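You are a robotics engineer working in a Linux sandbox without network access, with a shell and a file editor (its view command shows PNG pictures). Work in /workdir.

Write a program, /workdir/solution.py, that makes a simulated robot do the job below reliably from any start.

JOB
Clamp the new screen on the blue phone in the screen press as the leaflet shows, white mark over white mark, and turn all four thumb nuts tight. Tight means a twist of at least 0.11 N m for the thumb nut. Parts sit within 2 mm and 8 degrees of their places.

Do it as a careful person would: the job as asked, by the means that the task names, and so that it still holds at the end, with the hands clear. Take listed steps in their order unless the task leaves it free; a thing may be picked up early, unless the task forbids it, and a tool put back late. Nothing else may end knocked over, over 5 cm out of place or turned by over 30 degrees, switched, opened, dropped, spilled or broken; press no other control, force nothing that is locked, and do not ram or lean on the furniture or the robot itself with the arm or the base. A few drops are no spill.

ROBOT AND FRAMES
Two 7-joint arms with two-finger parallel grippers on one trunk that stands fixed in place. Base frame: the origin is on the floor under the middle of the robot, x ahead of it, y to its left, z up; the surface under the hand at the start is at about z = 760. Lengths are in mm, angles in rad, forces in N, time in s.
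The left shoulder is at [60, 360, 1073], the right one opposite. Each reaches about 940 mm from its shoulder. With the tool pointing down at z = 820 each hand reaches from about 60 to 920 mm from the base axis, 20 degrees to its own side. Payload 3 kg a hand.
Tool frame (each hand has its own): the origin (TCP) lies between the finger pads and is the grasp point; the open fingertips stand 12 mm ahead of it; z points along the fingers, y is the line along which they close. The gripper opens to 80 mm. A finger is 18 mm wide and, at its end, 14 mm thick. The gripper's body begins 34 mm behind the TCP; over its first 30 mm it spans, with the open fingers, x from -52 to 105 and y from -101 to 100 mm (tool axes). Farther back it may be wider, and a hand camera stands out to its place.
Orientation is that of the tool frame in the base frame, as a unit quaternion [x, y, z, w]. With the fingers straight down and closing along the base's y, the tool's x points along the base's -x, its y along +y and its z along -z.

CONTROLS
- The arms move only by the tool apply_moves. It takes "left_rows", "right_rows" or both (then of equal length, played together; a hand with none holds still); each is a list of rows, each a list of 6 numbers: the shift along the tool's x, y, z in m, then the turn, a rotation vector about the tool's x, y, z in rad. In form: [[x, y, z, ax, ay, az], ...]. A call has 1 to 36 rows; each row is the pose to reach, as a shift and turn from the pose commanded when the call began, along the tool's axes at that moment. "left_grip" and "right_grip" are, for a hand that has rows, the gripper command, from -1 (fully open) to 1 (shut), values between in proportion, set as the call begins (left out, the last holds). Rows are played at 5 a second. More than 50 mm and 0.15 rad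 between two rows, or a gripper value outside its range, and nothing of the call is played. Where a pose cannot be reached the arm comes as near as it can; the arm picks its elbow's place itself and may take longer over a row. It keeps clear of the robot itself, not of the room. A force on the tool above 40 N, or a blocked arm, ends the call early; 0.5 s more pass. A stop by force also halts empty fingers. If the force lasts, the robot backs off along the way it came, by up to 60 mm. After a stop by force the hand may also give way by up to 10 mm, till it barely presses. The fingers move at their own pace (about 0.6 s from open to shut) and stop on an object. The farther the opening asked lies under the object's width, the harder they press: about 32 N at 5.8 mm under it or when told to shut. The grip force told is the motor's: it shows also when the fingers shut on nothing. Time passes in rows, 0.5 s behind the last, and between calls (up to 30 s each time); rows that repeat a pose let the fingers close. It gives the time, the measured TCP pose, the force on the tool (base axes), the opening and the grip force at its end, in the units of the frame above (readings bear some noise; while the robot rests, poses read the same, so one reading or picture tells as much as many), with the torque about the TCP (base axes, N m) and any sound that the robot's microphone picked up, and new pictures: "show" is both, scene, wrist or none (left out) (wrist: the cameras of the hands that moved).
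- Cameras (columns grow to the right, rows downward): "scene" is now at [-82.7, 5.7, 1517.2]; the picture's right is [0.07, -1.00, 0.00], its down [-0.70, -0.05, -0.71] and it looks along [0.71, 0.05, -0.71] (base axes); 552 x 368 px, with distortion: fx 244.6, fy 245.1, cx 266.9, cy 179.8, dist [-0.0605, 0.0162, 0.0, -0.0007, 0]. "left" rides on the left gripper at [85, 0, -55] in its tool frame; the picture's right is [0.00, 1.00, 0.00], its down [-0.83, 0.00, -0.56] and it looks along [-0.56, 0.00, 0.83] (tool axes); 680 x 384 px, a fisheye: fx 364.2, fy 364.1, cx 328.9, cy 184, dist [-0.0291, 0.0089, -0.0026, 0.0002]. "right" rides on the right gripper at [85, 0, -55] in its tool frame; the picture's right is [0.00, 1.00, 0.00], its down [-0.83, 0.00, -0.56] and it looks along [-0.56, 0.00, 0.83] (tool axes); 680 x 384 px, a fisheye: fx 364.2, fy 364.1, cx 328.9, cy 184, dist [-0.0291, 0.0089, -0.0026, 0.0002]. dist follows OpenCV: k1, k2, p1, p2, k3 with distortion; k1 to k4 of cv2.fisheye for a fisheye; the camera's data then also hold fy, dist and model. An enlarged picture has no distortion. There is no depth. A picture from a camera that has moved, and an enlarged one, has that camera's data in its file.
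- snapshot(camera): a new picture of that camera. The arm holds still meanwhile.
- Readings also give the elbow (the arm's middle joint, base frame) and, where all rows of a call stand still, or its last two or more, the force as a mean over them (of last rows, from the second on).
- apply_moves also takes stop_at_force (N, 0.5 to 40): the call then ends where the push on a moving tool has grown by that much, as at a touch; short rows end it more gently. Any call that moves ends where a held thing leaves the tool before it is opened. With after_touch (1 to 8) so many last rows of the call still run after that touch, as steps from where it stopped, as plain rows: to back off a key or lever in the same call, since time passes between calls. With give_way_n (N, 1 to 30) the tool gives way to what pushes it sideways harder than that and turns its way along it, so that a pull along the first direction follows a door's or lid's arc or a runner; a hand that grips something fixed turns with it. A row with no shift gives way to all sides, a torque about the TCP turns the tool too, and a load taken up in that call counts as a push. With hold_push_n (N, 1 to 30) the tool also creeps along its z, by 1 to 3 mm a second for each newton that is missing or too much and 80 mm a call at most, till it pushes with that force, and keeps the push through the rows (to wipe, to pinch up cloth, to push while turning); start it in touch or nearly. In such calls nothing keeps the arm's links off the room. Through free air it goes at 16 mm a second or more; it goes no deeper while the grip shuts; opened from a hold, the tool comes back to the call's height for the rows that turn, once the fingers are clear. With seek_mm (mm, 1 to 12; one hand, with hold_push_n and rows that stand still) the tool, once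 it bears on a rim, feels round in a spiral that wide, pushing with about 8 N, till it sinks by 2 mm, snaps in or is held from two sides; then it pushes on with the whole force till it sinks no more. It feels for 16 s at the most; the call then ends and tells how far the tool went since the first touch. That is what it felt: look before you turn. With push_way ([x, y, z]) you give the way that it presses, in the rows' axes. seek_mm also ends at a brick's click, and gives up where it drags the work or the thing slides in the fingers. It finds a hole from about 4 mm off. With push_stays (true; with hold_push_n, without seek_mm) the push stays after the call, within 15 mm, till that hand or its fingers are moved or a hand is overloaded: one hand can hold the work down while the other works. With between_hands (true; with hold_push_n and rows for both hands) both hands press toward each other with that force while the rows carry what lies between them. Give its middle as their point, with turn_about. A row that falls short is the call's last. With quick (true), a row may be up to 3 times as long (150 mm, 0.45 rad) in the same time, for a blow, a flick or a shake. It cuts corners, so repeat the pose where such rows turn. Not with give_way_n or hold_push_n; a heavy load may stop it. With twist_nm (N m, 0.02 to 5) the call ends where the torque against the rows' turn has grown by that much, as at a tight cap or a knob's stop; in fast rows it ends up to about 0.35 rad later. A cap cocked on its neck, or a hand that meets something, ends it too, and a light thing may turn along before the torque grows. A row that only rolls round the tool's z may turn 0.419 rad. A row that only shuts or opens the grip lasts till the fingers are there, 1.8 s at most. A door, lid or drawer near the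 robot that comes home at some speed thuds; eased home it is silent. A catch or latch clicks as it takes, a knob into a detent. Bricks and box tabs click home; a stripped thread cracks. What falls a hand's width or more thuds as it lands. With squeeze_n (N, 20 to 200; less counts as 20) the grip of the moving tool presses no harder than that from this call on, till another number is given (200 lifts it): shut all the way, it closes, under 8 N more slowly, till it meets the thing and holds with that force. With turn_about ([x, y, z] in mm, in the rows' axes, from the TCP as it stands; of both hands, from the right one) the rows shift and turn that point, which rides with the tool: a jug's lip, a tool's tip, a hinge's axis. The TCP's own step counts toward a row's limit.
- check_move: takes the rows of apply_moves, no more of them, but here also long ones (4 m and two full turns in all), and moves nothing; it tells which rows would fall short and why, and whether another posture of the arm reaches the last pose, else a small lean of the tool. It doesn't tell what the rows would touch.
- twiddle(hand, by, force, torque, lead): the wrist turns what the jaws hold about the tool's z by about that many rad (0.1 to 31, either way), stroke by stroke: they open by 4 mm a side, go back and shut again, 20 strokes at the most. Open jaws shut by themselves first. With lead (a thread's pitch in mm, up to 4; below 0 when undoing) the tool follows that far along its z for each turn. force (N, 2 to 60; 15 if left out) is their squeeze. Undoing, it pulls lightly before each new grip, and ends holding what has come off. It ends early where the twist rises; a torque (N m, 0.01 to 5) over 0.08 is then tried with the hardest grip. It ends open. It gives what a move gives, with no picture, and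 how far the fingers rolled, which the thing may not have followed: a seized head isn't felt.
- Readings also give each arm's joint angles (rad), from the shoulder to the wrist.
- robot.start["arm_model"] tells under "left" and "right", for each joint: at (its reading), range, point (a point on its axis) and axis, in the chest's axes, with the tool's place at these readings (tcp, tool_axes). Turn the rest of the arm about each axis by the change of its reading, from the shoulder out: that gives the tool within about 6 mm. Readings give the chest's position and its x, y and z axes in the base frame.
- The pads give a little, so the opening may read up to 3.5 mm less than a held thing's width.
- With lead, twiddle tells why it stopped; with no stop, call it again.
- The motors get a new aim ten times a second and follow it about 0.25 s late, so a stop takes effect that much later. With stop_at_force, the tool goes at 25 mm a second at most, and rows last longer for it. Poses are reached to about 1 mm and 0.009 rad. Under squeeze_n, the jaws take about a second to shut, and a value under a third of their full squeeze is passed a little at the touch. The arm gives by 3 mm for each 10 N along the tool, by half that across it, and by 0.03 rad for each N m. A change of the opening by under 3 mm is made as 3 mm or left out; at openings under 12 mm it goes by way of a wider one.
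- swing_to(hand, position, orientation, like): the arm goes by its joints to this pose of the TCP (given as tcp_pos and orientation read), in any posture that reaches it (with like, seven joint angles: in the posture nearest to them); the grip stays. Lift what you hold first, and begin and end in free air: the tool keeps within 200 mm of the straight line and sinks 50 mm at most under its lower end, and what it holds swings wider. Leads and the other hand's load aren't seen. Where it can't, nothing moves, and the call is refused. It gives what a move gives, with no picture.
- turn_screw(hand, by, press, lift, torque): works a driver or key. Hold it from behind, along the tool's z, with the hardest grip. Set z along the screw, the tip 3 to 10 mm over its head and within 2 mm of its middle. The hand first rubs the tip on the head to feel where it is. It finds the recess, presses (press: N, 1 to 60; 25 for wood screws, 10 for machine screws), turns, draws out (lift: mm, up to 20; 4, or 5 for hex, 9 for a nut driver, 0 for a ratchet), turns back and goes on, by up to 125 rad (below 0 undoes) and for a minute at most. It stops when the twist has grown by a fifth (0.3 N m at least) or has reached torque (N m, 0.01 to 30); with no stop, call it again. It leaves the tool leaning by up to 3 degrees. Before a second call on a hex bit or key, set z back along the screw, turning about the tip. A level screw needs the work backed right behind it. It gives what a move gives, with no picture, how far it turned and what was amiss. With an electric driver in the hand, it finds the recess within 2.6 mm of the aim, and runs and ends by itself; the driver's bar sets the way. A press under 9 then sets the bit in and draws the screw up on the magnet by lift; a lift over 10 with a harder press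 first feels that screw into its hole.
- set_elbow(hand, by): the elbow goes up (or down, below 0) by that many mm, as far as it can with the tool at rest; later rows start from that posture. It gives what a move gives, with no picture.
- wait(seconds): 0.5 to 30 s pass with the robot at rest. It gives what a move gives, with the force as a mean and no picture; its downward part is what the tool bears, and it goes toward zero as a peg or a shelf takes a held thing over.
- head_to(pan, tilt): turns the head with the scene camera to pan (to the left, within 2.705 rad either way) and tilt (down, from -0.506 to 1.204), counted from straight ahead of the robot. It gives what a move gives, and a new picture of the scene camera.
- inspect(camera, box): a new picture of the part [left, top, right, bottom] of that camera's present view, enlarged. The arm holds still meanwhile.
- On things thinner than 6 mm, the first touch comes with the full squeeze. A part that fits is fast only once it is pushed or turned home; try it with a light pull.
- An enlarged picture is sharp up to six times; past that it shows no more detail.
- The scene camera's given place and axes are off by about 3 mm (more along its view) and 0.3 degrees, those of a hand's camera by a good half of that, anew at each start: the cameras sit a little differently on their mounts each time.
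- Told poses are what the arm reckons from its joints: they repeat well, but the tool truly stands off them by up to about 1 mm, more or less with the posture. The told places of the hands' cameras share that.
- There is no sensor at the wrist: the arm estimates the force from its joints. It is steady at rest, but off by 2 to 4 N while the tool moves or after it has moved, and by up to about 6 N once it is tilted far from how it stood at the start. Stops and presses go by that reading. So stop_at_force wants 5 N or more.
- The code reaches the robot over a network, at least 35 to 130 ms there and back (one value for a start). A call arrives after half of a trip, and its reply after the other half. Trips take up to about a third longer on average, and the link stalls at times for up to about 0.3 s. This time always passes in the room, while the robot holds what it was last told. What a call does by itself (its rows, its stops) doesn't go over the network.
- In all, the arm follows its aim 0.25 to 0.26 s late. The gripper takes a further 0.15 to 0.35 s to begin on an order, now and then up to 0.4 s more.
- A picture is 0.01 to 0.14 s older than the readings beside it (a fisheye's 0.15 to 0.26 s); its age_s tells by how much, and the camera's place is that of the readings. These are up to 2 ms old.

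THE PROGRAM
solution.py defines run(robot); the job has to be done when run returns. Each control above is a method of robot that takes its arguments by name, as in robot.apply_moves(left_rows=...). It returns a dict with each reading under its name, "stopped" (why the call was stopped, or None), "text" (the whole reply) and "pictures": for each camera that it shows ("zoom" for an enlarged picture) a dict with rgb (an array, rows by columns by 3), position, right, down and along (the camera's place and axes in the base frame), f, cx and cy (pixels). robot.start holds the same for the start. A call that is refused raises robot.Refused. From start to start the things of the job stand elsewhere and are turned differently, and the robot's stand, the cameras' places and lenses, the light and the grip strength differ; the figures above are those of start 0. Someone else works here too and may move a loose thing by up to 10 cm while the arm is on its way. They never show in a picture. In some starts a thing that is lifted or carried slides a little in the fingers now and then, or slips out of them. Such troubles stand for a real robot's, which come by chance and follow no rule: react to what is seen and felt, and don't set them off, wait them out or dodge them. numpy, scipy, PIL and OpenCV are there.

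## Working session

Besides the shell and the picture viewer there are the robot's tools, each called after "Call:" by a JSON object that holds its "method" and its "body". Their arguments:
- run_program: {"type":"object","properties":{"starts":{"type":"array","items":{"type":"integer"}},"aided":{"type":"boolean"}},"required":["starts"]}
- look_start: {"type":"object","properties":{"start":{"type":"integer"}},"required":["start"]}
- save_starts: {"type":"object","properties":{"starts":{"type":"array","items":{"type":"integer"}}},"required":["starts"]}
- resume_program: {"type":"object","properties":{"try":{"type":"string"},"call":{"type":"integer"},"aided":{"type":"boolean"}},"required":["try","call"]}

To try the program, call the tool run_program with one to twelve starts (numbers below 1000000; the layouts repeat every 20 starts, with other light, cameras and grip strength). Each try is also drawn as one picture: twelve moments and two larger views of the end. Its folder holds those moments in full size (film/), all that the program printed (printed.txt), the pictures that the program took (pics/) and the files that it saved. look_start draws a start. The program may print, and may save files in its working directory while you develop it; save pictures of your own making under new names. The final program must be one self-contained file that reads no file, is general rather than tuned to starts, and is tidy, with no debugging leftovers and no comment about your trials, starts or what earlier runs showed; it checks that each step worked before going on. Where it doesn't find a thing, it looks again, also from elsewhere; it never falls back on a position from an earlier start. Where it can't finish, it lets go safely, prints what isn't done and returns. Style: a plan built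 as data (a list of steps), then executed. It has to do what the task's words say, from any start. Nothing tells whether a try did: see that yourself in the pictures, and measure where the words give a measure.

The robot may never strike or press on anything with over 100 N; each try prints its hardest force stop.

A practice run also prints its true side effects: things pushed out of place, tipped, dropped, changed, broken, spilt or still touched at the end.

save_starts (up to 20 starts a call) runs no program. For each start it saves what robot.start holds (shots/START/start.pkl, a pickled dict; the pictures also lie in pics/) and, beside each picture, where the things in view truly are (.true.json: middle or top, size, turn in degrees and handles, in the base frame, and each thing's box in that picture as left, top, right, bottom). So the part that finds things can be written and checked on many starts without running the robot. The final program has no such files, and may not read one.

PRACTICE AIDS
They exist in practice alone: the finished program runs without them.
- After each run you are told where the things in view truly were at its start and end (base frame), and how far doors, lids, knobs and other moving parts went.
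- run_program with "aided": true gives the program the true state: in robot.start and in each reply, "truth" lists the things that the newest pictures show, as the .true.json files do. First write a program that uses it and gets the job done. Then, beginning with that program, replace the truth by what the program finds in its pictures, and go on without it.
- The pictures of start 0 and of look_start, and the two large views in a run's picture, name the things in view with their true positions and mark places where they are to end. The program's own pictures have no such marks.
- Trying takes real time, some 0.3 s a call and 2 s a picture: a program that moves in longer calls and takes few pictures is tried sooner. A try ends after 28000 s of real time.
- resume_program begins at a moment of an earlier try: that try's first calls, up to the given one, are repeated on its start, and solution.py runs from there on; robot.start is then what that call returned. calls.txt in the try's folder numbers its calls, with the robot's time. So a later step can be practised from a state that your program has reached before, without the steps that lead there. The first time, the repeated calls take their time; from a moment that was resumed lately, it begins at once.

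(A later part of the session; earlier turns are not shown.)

```bash
cd /workdir && ls runs | head -80 | tr '\n' ' '; grep -h "twiddle" runs/026_start39/replies.txt | head -30 | cut -c1-420; grep -E "^(nut|twiddle|==)" runs/026_start39/log.txt | sed -n 20,90p | cut -c1-200
```

```text
002_start1 003_start2 004_start2 005_start2 006_start2 007_start2 008_start2 009_start2 010_start2 011_start0 011_start5 011_start6 011_start7 012_start6 013_start6 014_start20 014_start21 014_start22 014_start23 014_start24 014_start25 014_start26 014_start27 014_start28 014_start29 015_start20 015_start22 015_start27 016_start22 017_start22 017_start27 018_start22 019_start22 020_start22 021_start22 022_start22 023_start22 023_start27 024_start30 024_start31 024_start32 024_start33 024_start34 024_start35 024_start36 024_start37 024_start38 024_start39 025_start27 026_start32 026_start39 026_start40 026_start41 026_start42 026_start43 026_start44 026_start45 026_start46 026_start47 026_start48 026_start49 027_start39 028_start39 029_start39 030_start39 031_start42 032_start42 033_start20 033_start21 033_start22 033_start23 033_start24 033_start25 033_start26 033_start27 033_start28 033_start29 034_start22 034_start24 034_start28 442 twiddle {'hand': 'left', 'by': 18.84955592153876, 'force': 15, 'torque': 0.145, 'lead': 1.0} 645.8 [710.3  79.7 851. ] [-0.4  1.2 -1.3] 38.4 [-0.16  0.93  0.74  1.5  -0.68  0.99 -3.19] fingers rolled: 18.85 | strokes: 7
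452 twiddle {'hand': 'left', 'by': 18.84955592153876, 'force': 15, 'torque': 0.145, 'lead': 1.0} 724.1 [623.8  -0.3 848. ] [-0.9 -0.2  0.1] 38.6 [-0.05  0.82  0.73  1.69 -0.68  0.91 -2.99] fingers rolled: 18.85 | strokes: 7
462 twiddle {'hand': 'left', 'by': 18.84955592153876, 'force': 15, 'torque': 0.145, 'lead': 1.0} 803.1 [709.4   0.  848.1] [-0.5  0.3 -0.5] 38.6 [ 0.07  1.    0.64  1.29 -0.62  1.05 -3.16] fingers rolled: 18.85 | strokes: 7
472 twiddle {'hand': 'left', 'by': 18.84955592153876, 'force': 15, 'torque': 0.145, 'lead': 1.0} 882.0 [623.9  79.5 848.1] [-0.9  2.3 -0.2] 39.1 [-0.22  0.72  0.75  1.87 -0.67  0.83 -3.07] fingers rolled: 18.85 | strokes: 7
482 twiddle {'hand': 'left', 'by': 9.424333882308138, 'force': 15, 'torque': 0.145, 'lead': 1.0} 927.2 [709.6  79.7 847.5] [ 0.   1.1 -0.6] 37.5 [-0.13  0.91  0.7   1.5  -0.66  0.98 -3.19] fingers rolled: 9.425 | strokes: 4
492 twiddle {'hand': 'left', 'by': 9.424333882308138, 'force': 15, 'torque': 0.145, 'lead': 1.0} 972.0 [623.9  -0.3 845.6] [-1.   1.8  0. ] 37.5 [-0.07  0.83  0.74  1.69 -0.69  0.9  -2.98] fingers rolled: 9.425 | strokes: 4
502 twiddle {'hand': 'left', 'by': 9.424333882308138, 'force': 15, 'torque': 0.145, 'lead': 1.0} 1017.0 [709.3  -0.  846.2] [ 0.7  1.2 -1. ] 37.5 [ 0.06  1.    0.66  1.3  -0.64  1.04 -3.13] fingers rolled: 9.425 | strokes: 4
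512 twiddle {'hand': 'left', 'by': 9.424333882308138, 'force': 15, 'torque': 0.145, 'lead': 1.0} 1062.0 [622.9  80.1 846. ] [ 0.4  1.4 -0.2] 39.1 [-0.23  0.72  0.75  1.88 -0.68  0.81 -3.06] fingers rolled: 9.425 | strokes: 4
522 twiddle {'hand': 'left', 'by': 6.283185307179586, 'force': 15, 'torque': 0.145, 'lead': 1.0} 1104.1 [709.5  80.  845.5] [-1.1  1.4  0. ] 38.6 [ 0.22  0.78  0.23  1.53 -0.2   0.86 -0.52] fingers rolled: 3.386 | strokes: 4 | stopped: the twist at the wrist rose to the torque asked for
531 twiddle {'hand': 'left', 'by': 6.283185307179586, 'force': 15, 'torque': 0.145, 'lead': 1.0} 1133.3 [623.8  -0.5 844.4] [ 0.5  2.5 -0.7] 37.5 [-0.07  0.83  0.74  1.7  -0.7   0.89 -2.97] fingers rolled: 6.283 | strokes: 3
541 twiddle {'hand': 'left', 'by': 6.283185307179586, 'force': 15, 'torque': 0.145, 'lead': 1.0} 1167.0 [709.7  -0.3 844.9] [0.5 2.  0.3] 37.5 [ 0.05  1.02  0.67  1.29 -0.65  1.06 -3.13] fingers rolled: 6.283 | strokes: 3
551 twiddle {'hand': 'left', 'by': 6.283185307179586, 'force': 15, 'torque': 0.145, 'lead': 1.0} 1201.9 [623.7  79.8 846.2] [-0.2  1.7 -0.2] 39.8 [-0.03  0.63  0.52  1.89 -0.44  0.74 -1.76] fingers rolled: 2.321 | strokes: 3 | stopped: the twist at the wrist rose to the torque asked for
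560 twiddle {'hand': 'left', 'by': 6.283185307179586, 'force': 15, 'torque': 0.145, 'lead': 1.0} 1225.3 [709.3  80.1 846.1] [ 0.2  1.5 -0.2] 38.6 [ 0.21  0.78  0.25  1.53 -0.23  0.86 -0.48] fingers rolled: 0.192 | strokes: 2 | stopped: the twist at the wrist rose to the torque asked for
569 twiddle {'hand': 'left', 'by': 6.283185307179586, 'force': 15, 'torque': 0.145, 'lead': 1.0} 1251.4 [623.6  -0.5 844.5] [-0.8  1.6 -0.8] 36.8 [-0.02  0.8   0.68  1.7  -0.63  0.88 -2.46] fingers rolled: 2.426 | strokes: 3 | stopped: the twist at the wrist rose to the torque asked for
578 twiddle {'hand': 'left', 'by': 6.283185307179586, 'force': 15, 'torque': 0.145, 'lead': 1.0} 1292.2 [709.9   0.1 844.8] [-0.6  1.2 -0.5] 37.7 [ 0.2   0.93  0.43  1.31 -0.41  0.99 -1.58] fingers rolled: 5.323 | strokes: 4 | stopped: the twist at the wrist rose to the torque asked for
587 twiddle {'hand': 'left', 'by': 6.283185307179586, 'force': 15, 'torque': 0.145, 'lead': 1.0} 1315.1 [623.9  79.1 845.5] [-0.3  2.1  0.8] 37.7 [ 0.23  0.57  0.24  1.9  -0.2   0.7  -0.4 ] fingers rolled: 0.209 | strokes: 2 | stopped: the twist at the wrist rose to the torque asked for
596 twiddle {'hand': 'left', 'by': 6.283185307179586, 'force': 15, 'torque': 0.145, 'lead': 1.0} 1360.9 [709.5  79.8 845.8] [-0.3  2.1 -0.7] 38.6 [ 0.23  0.77  0.21  1.54 -0.19  0.85 -0.51] fingers rolled: 3.351 | strokes: 6 | stopped: the twist at the wrist rose to the torque asked for
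605 twiddle {'hand': 'left', 'by': 6.283185307179586, 'force': 15, 'torque': 0.145, 'lead': 1.0} 1412.2 [623.4  -0.3 844.4] [ 0.   1.2 -0.5] 39.8 [ 0.24  0.7   0.38  1.72 -0.34  0.8  -1.04] fingers rolled: 5.48 | strokes: 6 | stopped: the twist at the wrist rose to the torque asked for
614 twiddle {'hand': 'left', 'by': 6.283185307179586, 'force': 15, 'torque': 0.145, 'lead': 1.0} 1438.5 [709.5  -0.1 845. ] [ 0.3  2.6 -0.7] 38.6 [ 0.19  0.94  0.44  1.31 -0.43  0.99 -1.69] fingers rolled: 2.147 | strokes: 3 | stopped: the twist at the wrist rose to the torque asked for
623 twiddle {'hand': 'left', 'by': 6.283185307179586, 'force': 15, 'torque': 0.145, 'lead': 1.0} 1476.8 [622.7  79.5 844.9] [-0.3  1.9 -0.9] 37.5 [-0.06  0.64  0.56  1.89 -0.48  0.75 -1.97] fingers rolled: 5.079 | strokes: 4 | stopped: the twist at the wrist rose to the torque asked for
632 twiddle {'hand': 'left', 'by': 6.283185307179586, 'force': 15, 'torque': 0.145, 'lead': 1.0} 1503.7 [709.   79.5 845.8] [0.2 1.7 0.2] 39.8 [ 0.09  0.81  0.39  1.53 -0.36  0.88 -1.24] fingers rolled: 1.065 | strokes: 3 | stopped: the twist at the wrist rose to the torque asked for
641 twiddle {'hand': 'left', 'by': 6.283185307179586, 'force': 15, 'torque': 0.145, 'lead': 1.0} 1532.0 [623.2  -0.2 844.4] [-0.1  1.7 -0.9] 38.6 [-0.03  0.8   0.69  1.71 -0.65  0.87 -2.53] fingers rolled: 3.229 | strokes: 3 | stopped: the twist at the wrist rose to the torque asked for
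650 twiddle {'hand': 'left', 'by': 6.283185307179586, 'force': 15, 'torque': 0.145, 'lead': 1.0} 1558.7 [709.2  -0.3 844.3] [0.4 0.9 0.4] 38.6 [ 0.35  0.89  0.22  1.32 -0.21  0.96 -0.21] fingers rolled: 0.855 | strokes: 2 | stopped: the twist at the wrist rose to the torque asked for
659 twiddle {'hand': 'left', 'by': 6.283185307179586, 'force': 15, 'torque': 0.145, 'lead': 1.0} 1607.5 [623.2  79.8 845.4] [ 0.1  0.5 -0.5] 39.6 [ 0.14  0.58  0.33  1.9  -0.29  0.71 -0.8 ] fingers rolled: 3.578 | strokes: 6 | stopped: the twist at the wrist rose to the torque asked for
668 twiddle {'hand': 'left', 'by': 6.283185307179586, 'force': 15, 'torque': 0.145, 'lead': 1.0} 1629.1 [708.8  80.  845.5] [0.2 0.2 0.6] 37.7 [ 0.23  0.77  0.22  1.53 -0.2   0.86 -0.37] fingers rolled: 0.017 | strokes: 2 | stopped: the twist at the wrist rose to the torque asked for
677 twiddle {'hand': 'left', 'by': 6.283185307179586, 'force': 15, 'torque': 0.145, 'lead': 1.0} 1655.7 [622.9  -0.5 844.8] [-0.1  1.7 -0.9] 38.6 [ 0.07  0.75  0.57  1.72 -0.52  0.83 -1.84] fingers rolled: 2.426 | strokes: 3 | stopped: the twist at the wrist rose to the torque asked for
686 twiddle {'hand': 'left', 'by': 6.283185307179586, 'force': 15, 'torque': 0.145, 'lead': 1.0} 1682.5 [709.1   0.  844.9] [ 0.8  0.9 -0.3] 38.9 [ 0.26  0.91  0.35  1.32 -0.34  0.97 -0.96] fingers rolled: 1.693 | strokes: 3 | stopped: the twist at the wrist rose to the torque asked for
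695 twiddle {'hand': 'left', 'by': 6.283185307179586, 'force': 15, 'torque': 0.145, 'lead': 1.0} 1704.9 [623.7  78.9 844.9] [ 0.8  2.2 -0.5] 39.8 [ 0.18  0.58  0.29  1.9  -0.25  0.69 -0.53] fingers rolled: 0.279 | strokes: 2 | stopped: the twist at the wrist rose to the torque asked for
704 twiddle {'hand': 'left', 'by': 6.283185307179586, 'force': 15, 'torque': 0.145, 'lead': 1.0} 1726.0 [709.5  79.7 845.3] [-0.5  0.7  0.3] 38.4 [ 0.23  0.77  0.21  1.53 -0.2   0.86 -0.29] fingers rolled: 0.035 | strokes: 2 | stopped: the twist at the wrist rose to the torque asked for
713 twiddle {'hand': 'left', 'by': 6.283185307179586, 'force': 15, 'torque': 0.145, 'lead': 1.0} 1752.9 [623.2   0.1 844.1] [-0.7  1.5 -0.8] 37.7 [ 0.3   0.68  0.31  1.72 -0.28  0.79 -0.47] fingers rolled: 1.274 | strokes: 2 | stopped: the twist at the wrist rose to the torque asked for
nut (43, 40) 1.0 [42.96 39.74 65.9 ] [0.1 0.1 0.6] 0.0 #87
twiddle 18.8 18.85 7 None [710.3   79.7  851.    -3.95  -0.01   0.  ] 645.8 
== 19 run the near right nut down to 3 turns call 443 clock 646.9 
nut (-43, -40) 0.97 [-43.27 -40.12  65.4 ] [ 0.1 -0.4 -0.3] 0.0 #89
twiddle 18.8 18.85 7 None [623.8   -0.3  848.    -3.95   0.01   0.  ] 724.1 
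== 20 run the far right nut down to 3 turns call 453 clock 725.1 
nut (43, -40) 1.0 [ 43.   -39.85  65.74] [-0.4 -0.3 -0.5] 0.0 #91
twiddle 18.8 18.85 7 None [709.4    0.   848.1   -3.96   0.01  -0.  ] 803.1 
== 21 run the near left nut down to 3 turns call 463 clock 804.1 
nut (-43, 40) 1.0 [-43.27  40.1   65.78] [-0.2 -0.4 22.8] 0.0 #93
twiddle 18.8 18.85 7 None [623.9   79.5  848.1   -3.95   0.01  -0.  ] 882.0 
== 22 run the far left nut down to 4.5 turns call 473 clock 883.0 
nut (43, 40) 1.0 [42.63 39.43 63.57] [ 0.7 -0.2 20.8] 3.0 #95
twiddle 9.4 9.425 4 None [709.6   79.7  847.5   -3.94   0.01   0.  ] 927.2 
== 23 run the near right nut down to 4.5 turns call 483 clock 928.2 
nut (-43, -40) 0.99 [-43.35 -40.25  62.59] [ 0.1 -0.6  7.6] 3.0 #97
twiddle 9.4 9.425 4 None [623.9   -0.3  845.6   -3.95  -0.     0.  ] 972.0 
== 24 run the far right nut down to 4.5 turns call 493 clock 973.2 
nut (43, -40) 0.99 [ 43.   -39.9   62.76] [-0.3 -0.3  5.2] 3.0 #99
twiddle 9.4 9.425 4 None [709.3   -0.   846.2   -3.94  -0.    -0.01] 1017.0 
== 25 run the near left nut down to 4.5 turns call 503 clock 1018.0 
nut (-43, 40) 1.0 [-43.27  40.08  62.68] [-0.3 -0.5 19.6] 3.0 #101
twiddle 9.4 9.425 4 None [622.9   80.1  846.    -3.94   0.    -0.  ] 1062.0 
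== 26 tighten the nuts crosswise call 513 clock 1063.0 
nut (43, 40) 0.99 [42.96 39.9  61.39] [-0.   0.1 -0.8] 4.5 #103
twiddle 6.3 3.386 4 the twist at the wrist rose to the torque asked for [709.5   80.   845.5   -1.04  -0.     0.  ] 1104.1 
nut (-43, -40) 0.97 [-43.32 -40.14  61.05] [ 0.  -0.5  6. ] 4.5 #105
twiddle 6.3 6.283 3 None [623.8   -0.5  844.4   -3.95  -0.    -0.01] 1133.3 
nut (43, -40) 0.98 [ 43.01 -39.88  61.23] [-0.3 -0.4  9.8] 4.5 #107
twiddle 6.3 6.283 3 None [709.7   -0.3  844.9   -3.94   0.     0.  ] 1167.0 
nut (-43, 40) 0.99 [-43.27  40.07  61.34] [-0.  -0.5 -8.5] 4.5 #109
twiddle 6.3 2.321 3 the twist at the wrist rose to the torque asked for [623.7  79.8 846.2  -2.5   0.    0. ] 1201.9 
nut (43, 40) 1.0 [42.91 39.84 60.89] [ 0.   0.1 12.6] 5.04 #111
twiddle 6.3 0.192 2 the twist at the wrist rose to the torque asked for [709.3   80.1  846.1   -1.01   0.    -0.  ] 1225.3 
nut (-43, -40) 1.0 [-43.25 -40.1   59.99] [ 0.  -0.4  6.8] 5.5 #113
twiddle 6.3 2.426 3 the twist at the wrist rose to the torque asked for [623.6  -0.5 844.5  -3.4   0.    0. ] 1251.4 
nut (43, -40) 0.98 [ 42.99 -39.9   60.43] [-0.3 -0.4  7. ] 5.5 #115
twiddle 6.3 5.323 4 the twist at the wrist rose to the torque asked for [709.9    0.1  844.8   -2.28  -0.     0.  ] 1292.2 
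nut (-43, 40) 0.99 [-43.25  40.08  61.04] [-0.2 -0.4 12.6] 4.87 #117
twiddle 6.3 0.209 2 the twist at the wrist rose to the torque asked for [623.9   79.1  845.5   -0.99   0.     0.  ] 1315.1 
nut (43, 40) 0.99 [42.97 39.89 60.87] [ 0.   0.2 27.7] 5.07 #119
twiddle 6.3 3.351 6 the twist at the wrist rose to the torque asked for [709.5   79.8  845.8   -1.03  -0.01  -0.  ] 1360.9 
nut (-43, -40) 1.0 [-43.23 -40.08  60.01] [ 0.1 -0.3 -0.3] 5.89 #121
twiddle 6.3 5.48 6 the twist at the wrist rose to the torque asked for [623.4   -0.3  844.4   -1.81   0.01   0.  ] 1412.2 
nut (43, -40) 0.99 [ 43.05 -39.88  59.75] [-0.3 -0.4 -0.7] 6.35 #123
twiddle 6.3 2.147 3 the twist at the wrist rose to the torque asked for [709.5   -0.1  845.    -2.41   0.     0.  ] 1438.5 
nut (-43, 40) 1.0 [-43.26  40.09  61.88] [-0.2 -0.4 19.2] 4.9 #125
twiddle 6.3 5.079 4 the twist at the wrist rose to the torque asked for [622.7   79.5  844.9   -2.74   0.     0.  ] 1476.8 
nut (43, 40) 0.98 [42.95 39.83 60.46] [0.1 0.1 7.6] 5.6 #127
twiddle 6.3 1.065 3 the twist at the wrist rose to the torque asked for [709.    79.5  845.8   -1.85   0.     0.  ] 1503.7 
nut (-43, -40) 1.0 [-43.26 -40.1   59.98] [ 0.1 -0.4 -4. ] 6.76 #129
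twiddle 6.3 3.229 3 the twist at the wrist rose to the torque asked for [623.2   -0.2  844.4   -3.48   0.    -0.  ] 1532.0 
nut (43, -40) 0.99 [ 43.02 -39.93  59.34] [-0.3 -0.3 17.3] 6.69 #131
twiddle 6.3 0.855 2 the twist at the wrist rose to the torque asked for [709.2   -0.3  844.3   -0.82   0.     0.  ] 1558.7 
nut (-43, 40) 0.99 [-43.28  40.05  61.05] [-0.1 -0.4 -1.6] 5.71 #133
twiddle 6.3 3.578 6 the twist at the wrist rose to the torque asked for [623.2   79.8  845.4   -1.44   0.01   0.  ] 1607.5 
nut (43, 40) 1.0 [42.98 39.88 60.32] [ 0.   0.2 31.4] 5.77 #135
twiddle 6.3 0.017 2 the twist at the wrist rose to the torque asked for [708.8   80.   845.5   -0.89   0.     0.  ] 1629.1 
nut (-43, -40) 1.0 [-43.27 -40.14  59.88] [ 0.1 -0.4  9.8] 7.27 #137
twiddle 6.3 2.426 3 the twist at the wrist rose to the torque asked for [622.9   -0.5  844.8   -2.72  -0.    -0.  ] 1655.7 
nut (43, -40) 1.0 [ 43.05 -39.88  59.54] [-0.3 -0.4 11.8] 6.83 #139
twiddle 6.3 1.693 3 the twist at the wrist rose to the torque asked for [709.1    0.   844.9   -1.63   0.    -0.  ] 1682.5 
nut (-43, 40) 1.0 [-43.28  40.08  60.72] [-0.2 -0.4 10.8] 6.28 #141
twiddle 6.3 0.279 2 the twist at the wrist rose to the torque asked for [623.7   78.9  844.9   -1.15  -0.    -0.  ] 1704.9 
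nut (43, 40) 0.99 [43.01 39.95 60.36] [0.1 0.3 2.4] 5.79 #143
twiddle 6.3 0.035 2 the twist at the wrist rose to the torque asked for [709.5   79.7  845.3   -0.81  -0.     0.  ] 1726.0 
nut (-43, -40) 0.99 [-43.28 -40.15  59.67] [ 0.2 -0.4 -3.2] 7.66 #145
twiddle 6.3 1.274 2 the twist at the wrist rose to the torque asked for [623.2    0.1  844.1   -1.21   0.01   0.  ] 1752.9 
nut (43, -40) 0.98 [ 43.04 -39.89  59.46] [-0.4 -0.4 -2. ] 7.09 #147
twiddle 6.3 0.977 2 the twist at the wrist rose to the torque asked for [708.9    0.2  843.9   -0.82  -0.    -0.  ] 1776.6 
nut (-43, 40) 0.98 [-43.25  40.05  60.69] [-0.1 -0.4  1.5] 6.32 #149
```

```bash
cd /workdir && for d in 027 028 029 030 031 032; do for r in runs/${d}_*; do echo "## $r"; cut -c1-170 $r/log.txt | head -24; done; done 2>/dev/null | head -150
```

```text
## runs/027_start39
  press 0.86 [666.03  40.41 765.69] h -0.2 t 0.1 #1
nut (43, 40) 1.0 [42.96 39.87 60.3 ] [ 0.1  0.2 16.5] 4.5 #2
probe left (43, 40) open 0.16 shut 0.25 [ 3.3  0.9 -0.1] 24.4 41.1 
    -0.013:0.29 -0.029:0.32 -0.039:0.26 -0.055:0.19 -0.068:0.18 -0.081:0.19 -0.103:0.23 -0.115:0.3 -0.130:0.33 -0.143:0.34 -0.157:0.22 -0.175:0.23 -0.187:0.2 -0.202:0.23 
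   released 0.01 [-0.1  0.5 -0.4] 
  press 0.76 [667.52  40.17 765.45] h -0.5 t 0.1 #3
nut (-43, -40) 0.99 [-43.3  -40.11  59.74] [ 0.  -0.4 23.9] 4.5 #4
probe left (-43, -40) open 0.02 shut 0.08 [-0.7 -0.3  0.5] 24.6 41.2 
    -0.009:0.1 -0.026:0.06 -0.044:0.05 -0.057:0.02 -0.074:0.02 -0.090:0.05 -0.103:0.04 -0.117:0.17 -0.134:0.15 -0.150:0.13 -0.162:0.1 -0.177:0.1 -0.196:-0.01 -0.209:-0.01
   released 0.02 [ 0.   1.  -0.7] 
  press 0.95 [666.81  40.41 765.74] h -0.5 t 0.1 #5
nut (43, -40) 1.0 [ 43.04 -39.88  59.47] [-0.4 -0.4 -1.1] 4.5 #6
probe left (43, -40) open 0.07 shut 0.09 [0.1 1.1 0. ] 23.9 41.5 
    -0.011:0.07 -0.026:0.14 -0.039:0.18 -0.056:0.13 -0.072:0.15 -0.085:0.08 -0.100:0.05 -0.116:0.0 -0.130:-0.04 -0.143:0.01 -0.164:-0.03 -0.173:0.02 -0.189:0.08 -0.207:0.
   released 0.12 [-0.6  1.3  0.2] 
  press 0.98 [667.09  39.72 765.59] h -0.5 t 0.2 #7
nut (-43, 40) 0.99 [-43.24  40.06  60.84] [-0.1 -0.4  0.7] 4.5 #8
probe left (-43, 40) open -0.04 shut 0.01 [0.2 1.4 0.2] 25.1 40.7 
    -0.015:0.05 -0.028:-0.09 -0.046:-0.01 -0.058:-0.04 -0.070:0.15 -0.088:-0.14 -0.103:0.18 -0.116:0.12 -0.139:0.02 -0.145:0.13 -0.163:-0.05 -0.182:-0.1 -0.191:0.15 -0.20
   released 0.06 [-0.3  0.6 -0.8] 
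  press 0.87 [666.98  41.05 765.81] h -0.5 t 0.1 #9
nut (43, 40) 1.0 [42.96 39.85 60.32] [ 0.1  0.2 14.2] 4.5 #10
  press 0.91 [667.69  40.08 765.64] h -0.5 t 0.1 #11
nut (-43, -40) 0.98 [-43.19 -40.07  59.8 ] [ 0.  -0.2  1.8] 4.5 #12
## runs/028_start39
left rest [-0.06, -0.07, -0.06, -0.06, -0.06, -0.07] [-0.07, -0.07, -0.07] 
  roll [-0.09, -0.05, 0.03, 0.0, -0.1, -0.08, -0.08, -0.11, -0.08, -0.07, 0.0, -0.04] 
  roll [-0.09, 0.06, 0.1, 0.04, 0.04, 0.0, -0.05, 0.02, -0.04, 0.01, 0.01, -0.07] 
  twist_nm 0.03 stopped in row 2 (left hand): the torque grew by the amount asked; the commanded pose is now the measured one -0.005581898079296099 
  twist_nm 0.06 stopped in row 3 (left hand): the torque grew by the amount asked; the commanded pose is now the measured one -0.1693283842629869 
  twist_nm 0.1 stopped in row 4 (left hand): the torque grew by the amount asked; the commanded pose is now the measured one -0.27946725864378363 
right rest [-0.02, -0.02, -0.02, -0.02, -0.03, -0.03] [-0.04, -0.03, -0.03] 
  roll [-0.11, -0.18, -0.15, -0.23, -0.24, -0.28, -0.38, -0.33, -0.27, -0.14, -0.15, -0.23] 
  roll [-0.34, -0.28, -0.21, -0.32, -0.41, -0.18, -0.16, -0.13, -0.16, -0.12, -0.04, -0.12] 
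  twist_nm 0.03 stopped in row 3 (right hand): the torque grew by the amount asked; the commanded pose is now the measured one -0.17650228893038022 
  twist_nm 0.06 None -0.6022821143701154 
  twist_nm 0.1 stopped in row 4 (right hand): the torque grew by the amount asked; the commanded pose is now the measured one -0.31444351957621963 
clock: 2051.0
left_tcp_pos: [381.0, 440.4, 1050.0]
left_orientation: [0.004, 1.0, 0.0, -0.002]
left_wrist_force: [0.6, 1.8, 0.1]
left_mean force: [0.59, 1.75, 0.12]
left_moment: [-0.36, 0.09, -0.02]
left_gripper_width: 34.7
left_grasp_force: 0.1
left_joint angles: [-0.18, -0.674, -0.063, 2.749, -0.045, 1.068, -0.215]
left_elbow: [-71.1, 341.0, 1371.0]
right_tcp_pos: [623.5, 79.4, 916.0]
right_orientation: [0.392, 0.92, -0.001, 0.002]
## runs/029_start39
start                              60.0/-14    60.0/127    59.0/-45    61.0/-16    [] None 
{'name': 'thumb nut', 'centre': [709.0, 80.0, 833.0], 'size': [26.0, 26.0, 14.0], 'yaw': -14.0, 'tilt': 0, 'foot_top_z': [826.0, 840.0]} 
10 s                               60.0/-14    60.0/127    59.0/-45    61.0/-16    [] None 
  press 0.87 [666.98  39.34 765.66] h -0.2 t 0.1 #1
nut (-43, -40) 0.99 [-43.23 -40.06  59.71] [ 0.  -0.3  7.8] 4.5 #2
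reached (-43, -40)                 60.0/-14    60.0/127    59.0/-45    61.0/-16    ([666.0, 40.0, 801.0], -90.0) None 
shut                               60.0/-16    60.0/127    59.0/-42    61.0/-16    ([666.0, 40.0, 801.0], -90.0) None 
rolled 11.5                        60.0/-16    60.0/115    59.0/-39    61.0/-15    ([666.0, 40.0, 801.0], -90.0) None 
rolled 11.5                        60.0/-16    60.0/104    59.0/-39    61.0/-14    ([666.0, 40.0, 801.0], -90.0) None 
rolled 11.5                        60.0/-17    60.0/92     59.0/-38    61.0/-9     ([666.0, 40.0, 801.0], -90.0) None 
open                               60.0/-15    60.0/95     59.0/-36    61.0/-8     ([666.0, 40.0, 801.0], -90.0) None 
3 s                                60.0/-15    60.0/95     59.0/-36    61.0/-8     ([666.0, 40.0, 801.0], -90.0) None 
tw 0.145 78 3 True                 60.0/-22    60.0/45     59.0/-20    61.0/7      ([666.0, 40.0, 801.0], -90.0) None 
tw 0.145 2 2 True                  60.0/-21    60.0/46     59.0/-10    61.0/11     ([666.0, 40.0, 801.0], -90.0) None 
back                               60.0/-21    60.0/48     59.0/-8     61.0/12     ([666.0, 40.0, 801.0], -90.0) None 
  press 0.92 [666.28  39.91 765.81] h -0.2 t 0.1 #3
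nut (43, -40) 0.98 [ 43.03 -39.85  59.52] [-0.4 -0.3 21.5] 4.5 #4
reached (43, -40)                  60.0/-21    60.0/48     59.0/-8     61.0/12     ([666.0, 40.0, 801.0], -90.0) None 
shut                               60.0/-20    60.0/49     59.0/-8     61.0/13     ([666.0, 40.0, 801.0], -90.0) None 
rolled 11.5                        60.0/-21    60.0/51     59.0/-20    61.0/14     ([666.0, 40.0, 801.0], -90.0) None 
rolled 11.5                        60.0/-22    60.0/52     59.0/-31    61.0/15     ([666.0, 40.0, 801.0], -90.0) None 
rolled 11.5                        60.0/-21    60.0/54     59.0/-43    61.0/16     ([666.0, 40.0, 801.0], -90.0) None 
open                               60.0/-21    60.0/55     59.0/-42    61.0/16     ([666.0, 40.0, 801.0], -90.0) None 
3 s                                60.0/-21    60.0/55     59.0/-42    61.0/16     ([666.0, 40.0, 801.0], -90.0) None 
## runs/030_start39
start                              60.0/-14    60.0/127    59.0/-45    61.0/-16    [] None 
  press 0.85 [666.14  40.46 765.69] h -0.2 t 0.1 #1
nut (43, 40) 0.99 [42.97 39.89 60.32] [ 0.1  0.2 15.9] 4.5 #2
+0.02 0.16 0.15 F0.9 0.6 w24.4     60.0/-59    60.0/134    59.0/-43    61.0/-16    ([667.0, 40.0, 801.0], -90.0) None 
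+0.05 0.30 0.25 F4.0 0.1 w24.4     60.0/-103   60.0/134    59.0/-42    61.0/-16    ([667.0, 40.0, 801.0], -90.0) None 
  press 0.89 [667.13  39.75 765.64] h -0.3 t 0.1 #3
nut (-43, -40) 0.97 [-43.17 -40.02  59.59] [-0.1 -0.2  2.1] 4.5 #4
-0.06 -0.01 -0.03 F0.4 0.0 w25.1   60.0/-101   60.0/90     59.0/-40    61.0/-15    ([667.0, 40.0, 801.0], -90.0) None 
+0.06 -0.02 -0.05 F0.7 0.0 w25.1   60.0/-114   60.0/48     59.0/-34    61.0/-11    ([667.0, 40.0, 801.0], -90.0) None 
  press 0.93 [666.68  40.15 765.74] h -0.3 t 0.1 #5
nut (43, -40) 0.98 [ 43.02 -39.87  59.42] [-0.3 -0.4 -3.9] 4.5 #6
+0.00 -0.03 0.01 F0.3 -0.1 w23.5   60.0/-114   60.0/61     59.0/-67    61.0/-3     ([667.0, 40.0, 801.0], -90.0) None 
-0.02 0.01 -0.03 F0.3 0.4 w23.5    60.0/-114   60.0/84     59.0/-67    61.0/-1     ([667.0, 40.0, 801.0], -90.0) None 
  press 0.98 [667.08  39.42 765.66] h -0.3 t 0.1 #7
nut (-43, 40) 0.98 [-43.28  40.07  60.85] [-0.1 -0.4 -1.1] 4.5 #8
-0.07 0.03 0.00 F3.7 0.3 w25.1     60.0/-113   60.0/90     59.0/-63    61.0/-45    ([667.0, 40.0, 801.0], -90.0) None 
-0.11 -0.01 -0.02 F3.6 0.0 w25.1   60.0/-112   60.0/93     59.0/-60    61.0/-90    ([667.0, 40.0, 801.0], -90.0) None 
  press 0.84 [666.53  40.46 765.81] h -0.3 t 0.1 #9
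nut (43, 40) 0.99 [42.97 39.86 60.05] [0.1 0.2 8.8] 4.5 #10
+0.05 0.46 0.29 F2.9 0.5 w24.2     60.0/-149   60.0/93     59.0/-60    61.0/-89    ([667.0, 41.0, 801.0], -90.0) None 
+0.07 0.38 0.27 F6.4 0.7 w24.2     60.0/-149   60.0/94     59.0/-60    61.0/-89    ([667.0, 41.0, 801.0], -90.0) None 
  press 0.91 [667.44  40.14 765.52] h -0.6 t 0.1 #11
nut (-43, -40) 0.99 [-43.22 -40.07  59.51] [-0.  -0.3 31.7] 4.5 #12
+0.01 0.01 -0.06 F1.0 0.5 w24.8    60.0/-149   60.0/49     59.0/-60    61.0/-88    ([667.0, 41.0, 801.0], -90.0) None 
## runs/031_start42
survey 0.85 0.87 ['plate', 'd pad', 'n pad', 'phone', 'creen', 'p bar', 'p bar', 'b nut', 'b nut', 'b nut', 'b nut', 'asher', 'asher', 'asher', 'asher'] 
calibrate right 0.93 [ 0.84 -0.44 -1.3 ] [-1.81 -5.29 -0.07] [567.39  -9.54 766.  ] h 0.2 t 0.1 
calibrate left 0.93 [ 1.32  1.64 -3.13] [ 2.47 -0.51 -0.38] [567.37  -9.28 766.  ] h -0.1 t 0.1 
look1 thumb nut left 1.0 [409.88 -85.95 765.94] h 0.4 t 0.2 #1
look2 1.0 [410.21 -85.71 766.35] h 0.4 t 0.3 #2
grasp [410.24 -85.79 783.55  -3.13   0.     0.  ] 36.1 hold [ 0.    0.   17.2  -3.14 -0.   -0.  ] room 12.0 
gripped 25.4 [-1.7 -0.3  1.3] 
  load 0.99 [ 0.1  -0.    0.11] [-0.1  0.1 -0.1] | 1.0 [ 0.09 -0.    0.11] [-0.1  0.1 -0.1] #3
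  press 0.93 [567.51  -9.19 766.19] h -0.0 t 0.0 #4
  hover [-0.01 -0.01  0.06] [ 1.47  2.02 -1.99] 
  down 0.7 [-0.69  0.03  0.28] [-0.8 -0.3  1.3] 
check 0.99 [-0.61  0.3  -0.08] [ 0.2  0.2 -0. ] 0.14 #5
       TRUE nut [524.0, -50.0, 839.0] 0.0 0 [832.0, 846.0] 
set                                -           66.0/0      -           -           ([567.0, -10.0, 801.0], -90.0) None 
  press 0.95 [567.53  -9.18 766.17] h -0.3 t 0.0 #6
nut (-43, -40) 1.0 [-43.11 -40.1   65.65] [ 0.2 -0.4  0.2] 0.0 #7
twiddle 18.8 18.85 7 None [523.5  -48.   851.2   -3.95   0.01  -0.01] 154.7 
3 3.00                             -           63.0/1      -           -           ([567.0, -10.0, 801.0], -90.0) None 
  press 0.96 [567.14  -9.13 766.19] h -0.3 t 0.1 #8
nut (-43, -40) 1.0 [-43.12 -40.09  62.74] [ 0.1 -0.4  1.3] 3.0 #9
twiddle 18.8 18.85 7 None [523.3  -48.8  848.3   -3.95  -0.    -0.  ] 234.8 
6 6.00                             -           60.0/12     -           -           ([567.0, -10.0, 801.0], -90.0) None 
  press 0.95 [567.23  -8.91 765.89] h -0.4 t 0.1 #10
nut (-43, -40) 1.0 [-43.12 -40.08  59.73] [ 0.1 -0.4 12. ] 6.0 #11
## runs/032_start42
  press 0.95 [566.86  -9.22 765.94] h -0.4 t 0.0 #1
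nut (-43, -40) 1.0 [-43.11 -40.09  59.72] [ 0.1 -0.4  0.6] 6.03 #2
nut 0.3 s1.00 fing 15.0 | -1 (-0.6): shut -0.03 held -0.16 -0.15 w24.6 -           60.0/1      -           -           ([567.0, -10.0, 801.0], -90.0) None 
nut 1.2 s1.00 fing 16.1 | -2 (-1.9): shut +0.03 held -0.18 -0.18 w24.8 -           60.0/3      -           -           ([567.0, -10.0, 801.0], -90.0) None 
nut 3.1 s1.00 fing 17.9 | -3 (-2.9): shut -0.01 held -0.09 -0.08 w24.6 -           60.0/6      -           -           ([567.0, -10.0, 801.0], -90.0) None 
nut 6.0 s1.00 fing 20.8 | +10 (+9.3): shut -0.02 held 0.24 0.19 w24.6 -           60.0/0      -           -           ([567.0, -10.0, 801.0], -90.0) None 
nut 29.7 s1.00 fing 14.7 | +3 (+2.5): shut -0.02 held 0.22 0.19 w24.6 -           60.0/0      -           -           ([567.0, -10.0, 801.0], -90.0) None 
nut 29.8 s1.00 fing 14.8 | -1 (-0.9): shut -0.01 held -0.10 -0.05 w24.6 -           60.0/0      -           -           ([567.0, -10.0, 801.0], -90.0) None 
nut 0.5 s1.00 fing 15.8 | -2 (-1.6): shut +0.00 held -0.04 0.02 w24.6 -           60.0/2      -           -           ([567.0, -10.0, 801.0], -90.0) None 
nut 1.8 s1.00 fing 17.0 | -3 (-2.6): shut -0.03 held -0.12 -0.12 w24.6 -           60.0/5      -           -           ([567.0, -10.0, 801.0], -90.0) None 
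nut 4.6 s1.00 fing 19.7 | -4 (-4.2): shut +0.00 held -0.09 -0.09 w24.6 -           60.0/9      -           -           ([567.0, -10.0, 801.0], -90.0) None 
nut 8.6 s1.00 fing 23.4 | +12 (+11.5): shut -0.01 held 0.25 0.21 w24.6 -           60.0/0      -           -           ([567.0, -10.0, 801.0], -90.0) None 
nut 29.8 s1.00 fing 14.8 | +6 (+5.6): shut -0.03 held 0.23 0.20 w24.6 -           60.0/0      -           -           ([567.0, -10.0, 801.0], -90.0) None 
nut 29.8 s1.00 fing 15.0 | +9 (+8.7): shut -0.01 held 0.12 0.13 w24.4 -           60.0/0      -           -           ([567.0, -10.0, 801.0], -90.0) None 
nut 29.7 s1.00 fing 14.5 | -2 (-2.0): shut -0.02 held -0.12 -0.03 w24.6 -           60.0/1      -           -           ([567.0, -10.0, 801.0], -90.0) None 
nut 1.4 s1.00 fing 16.4 | -4 (-3.7): shut +0.00 held -0.08 -0.04 w24.6 -           60.0/5      -           -           ([567.0, -10.0, 801.0], -90.0) None 
nut 5.0 s1.00 fing 20.1 | -6 (-6.1): shut +0.00 held -0.05 -0.02 w24.6 -           60.0/11     -           -           ([567.0, -10.0, 801.0], -90.0) None 
nut 10.7 s1.00 fing 25.7 
```

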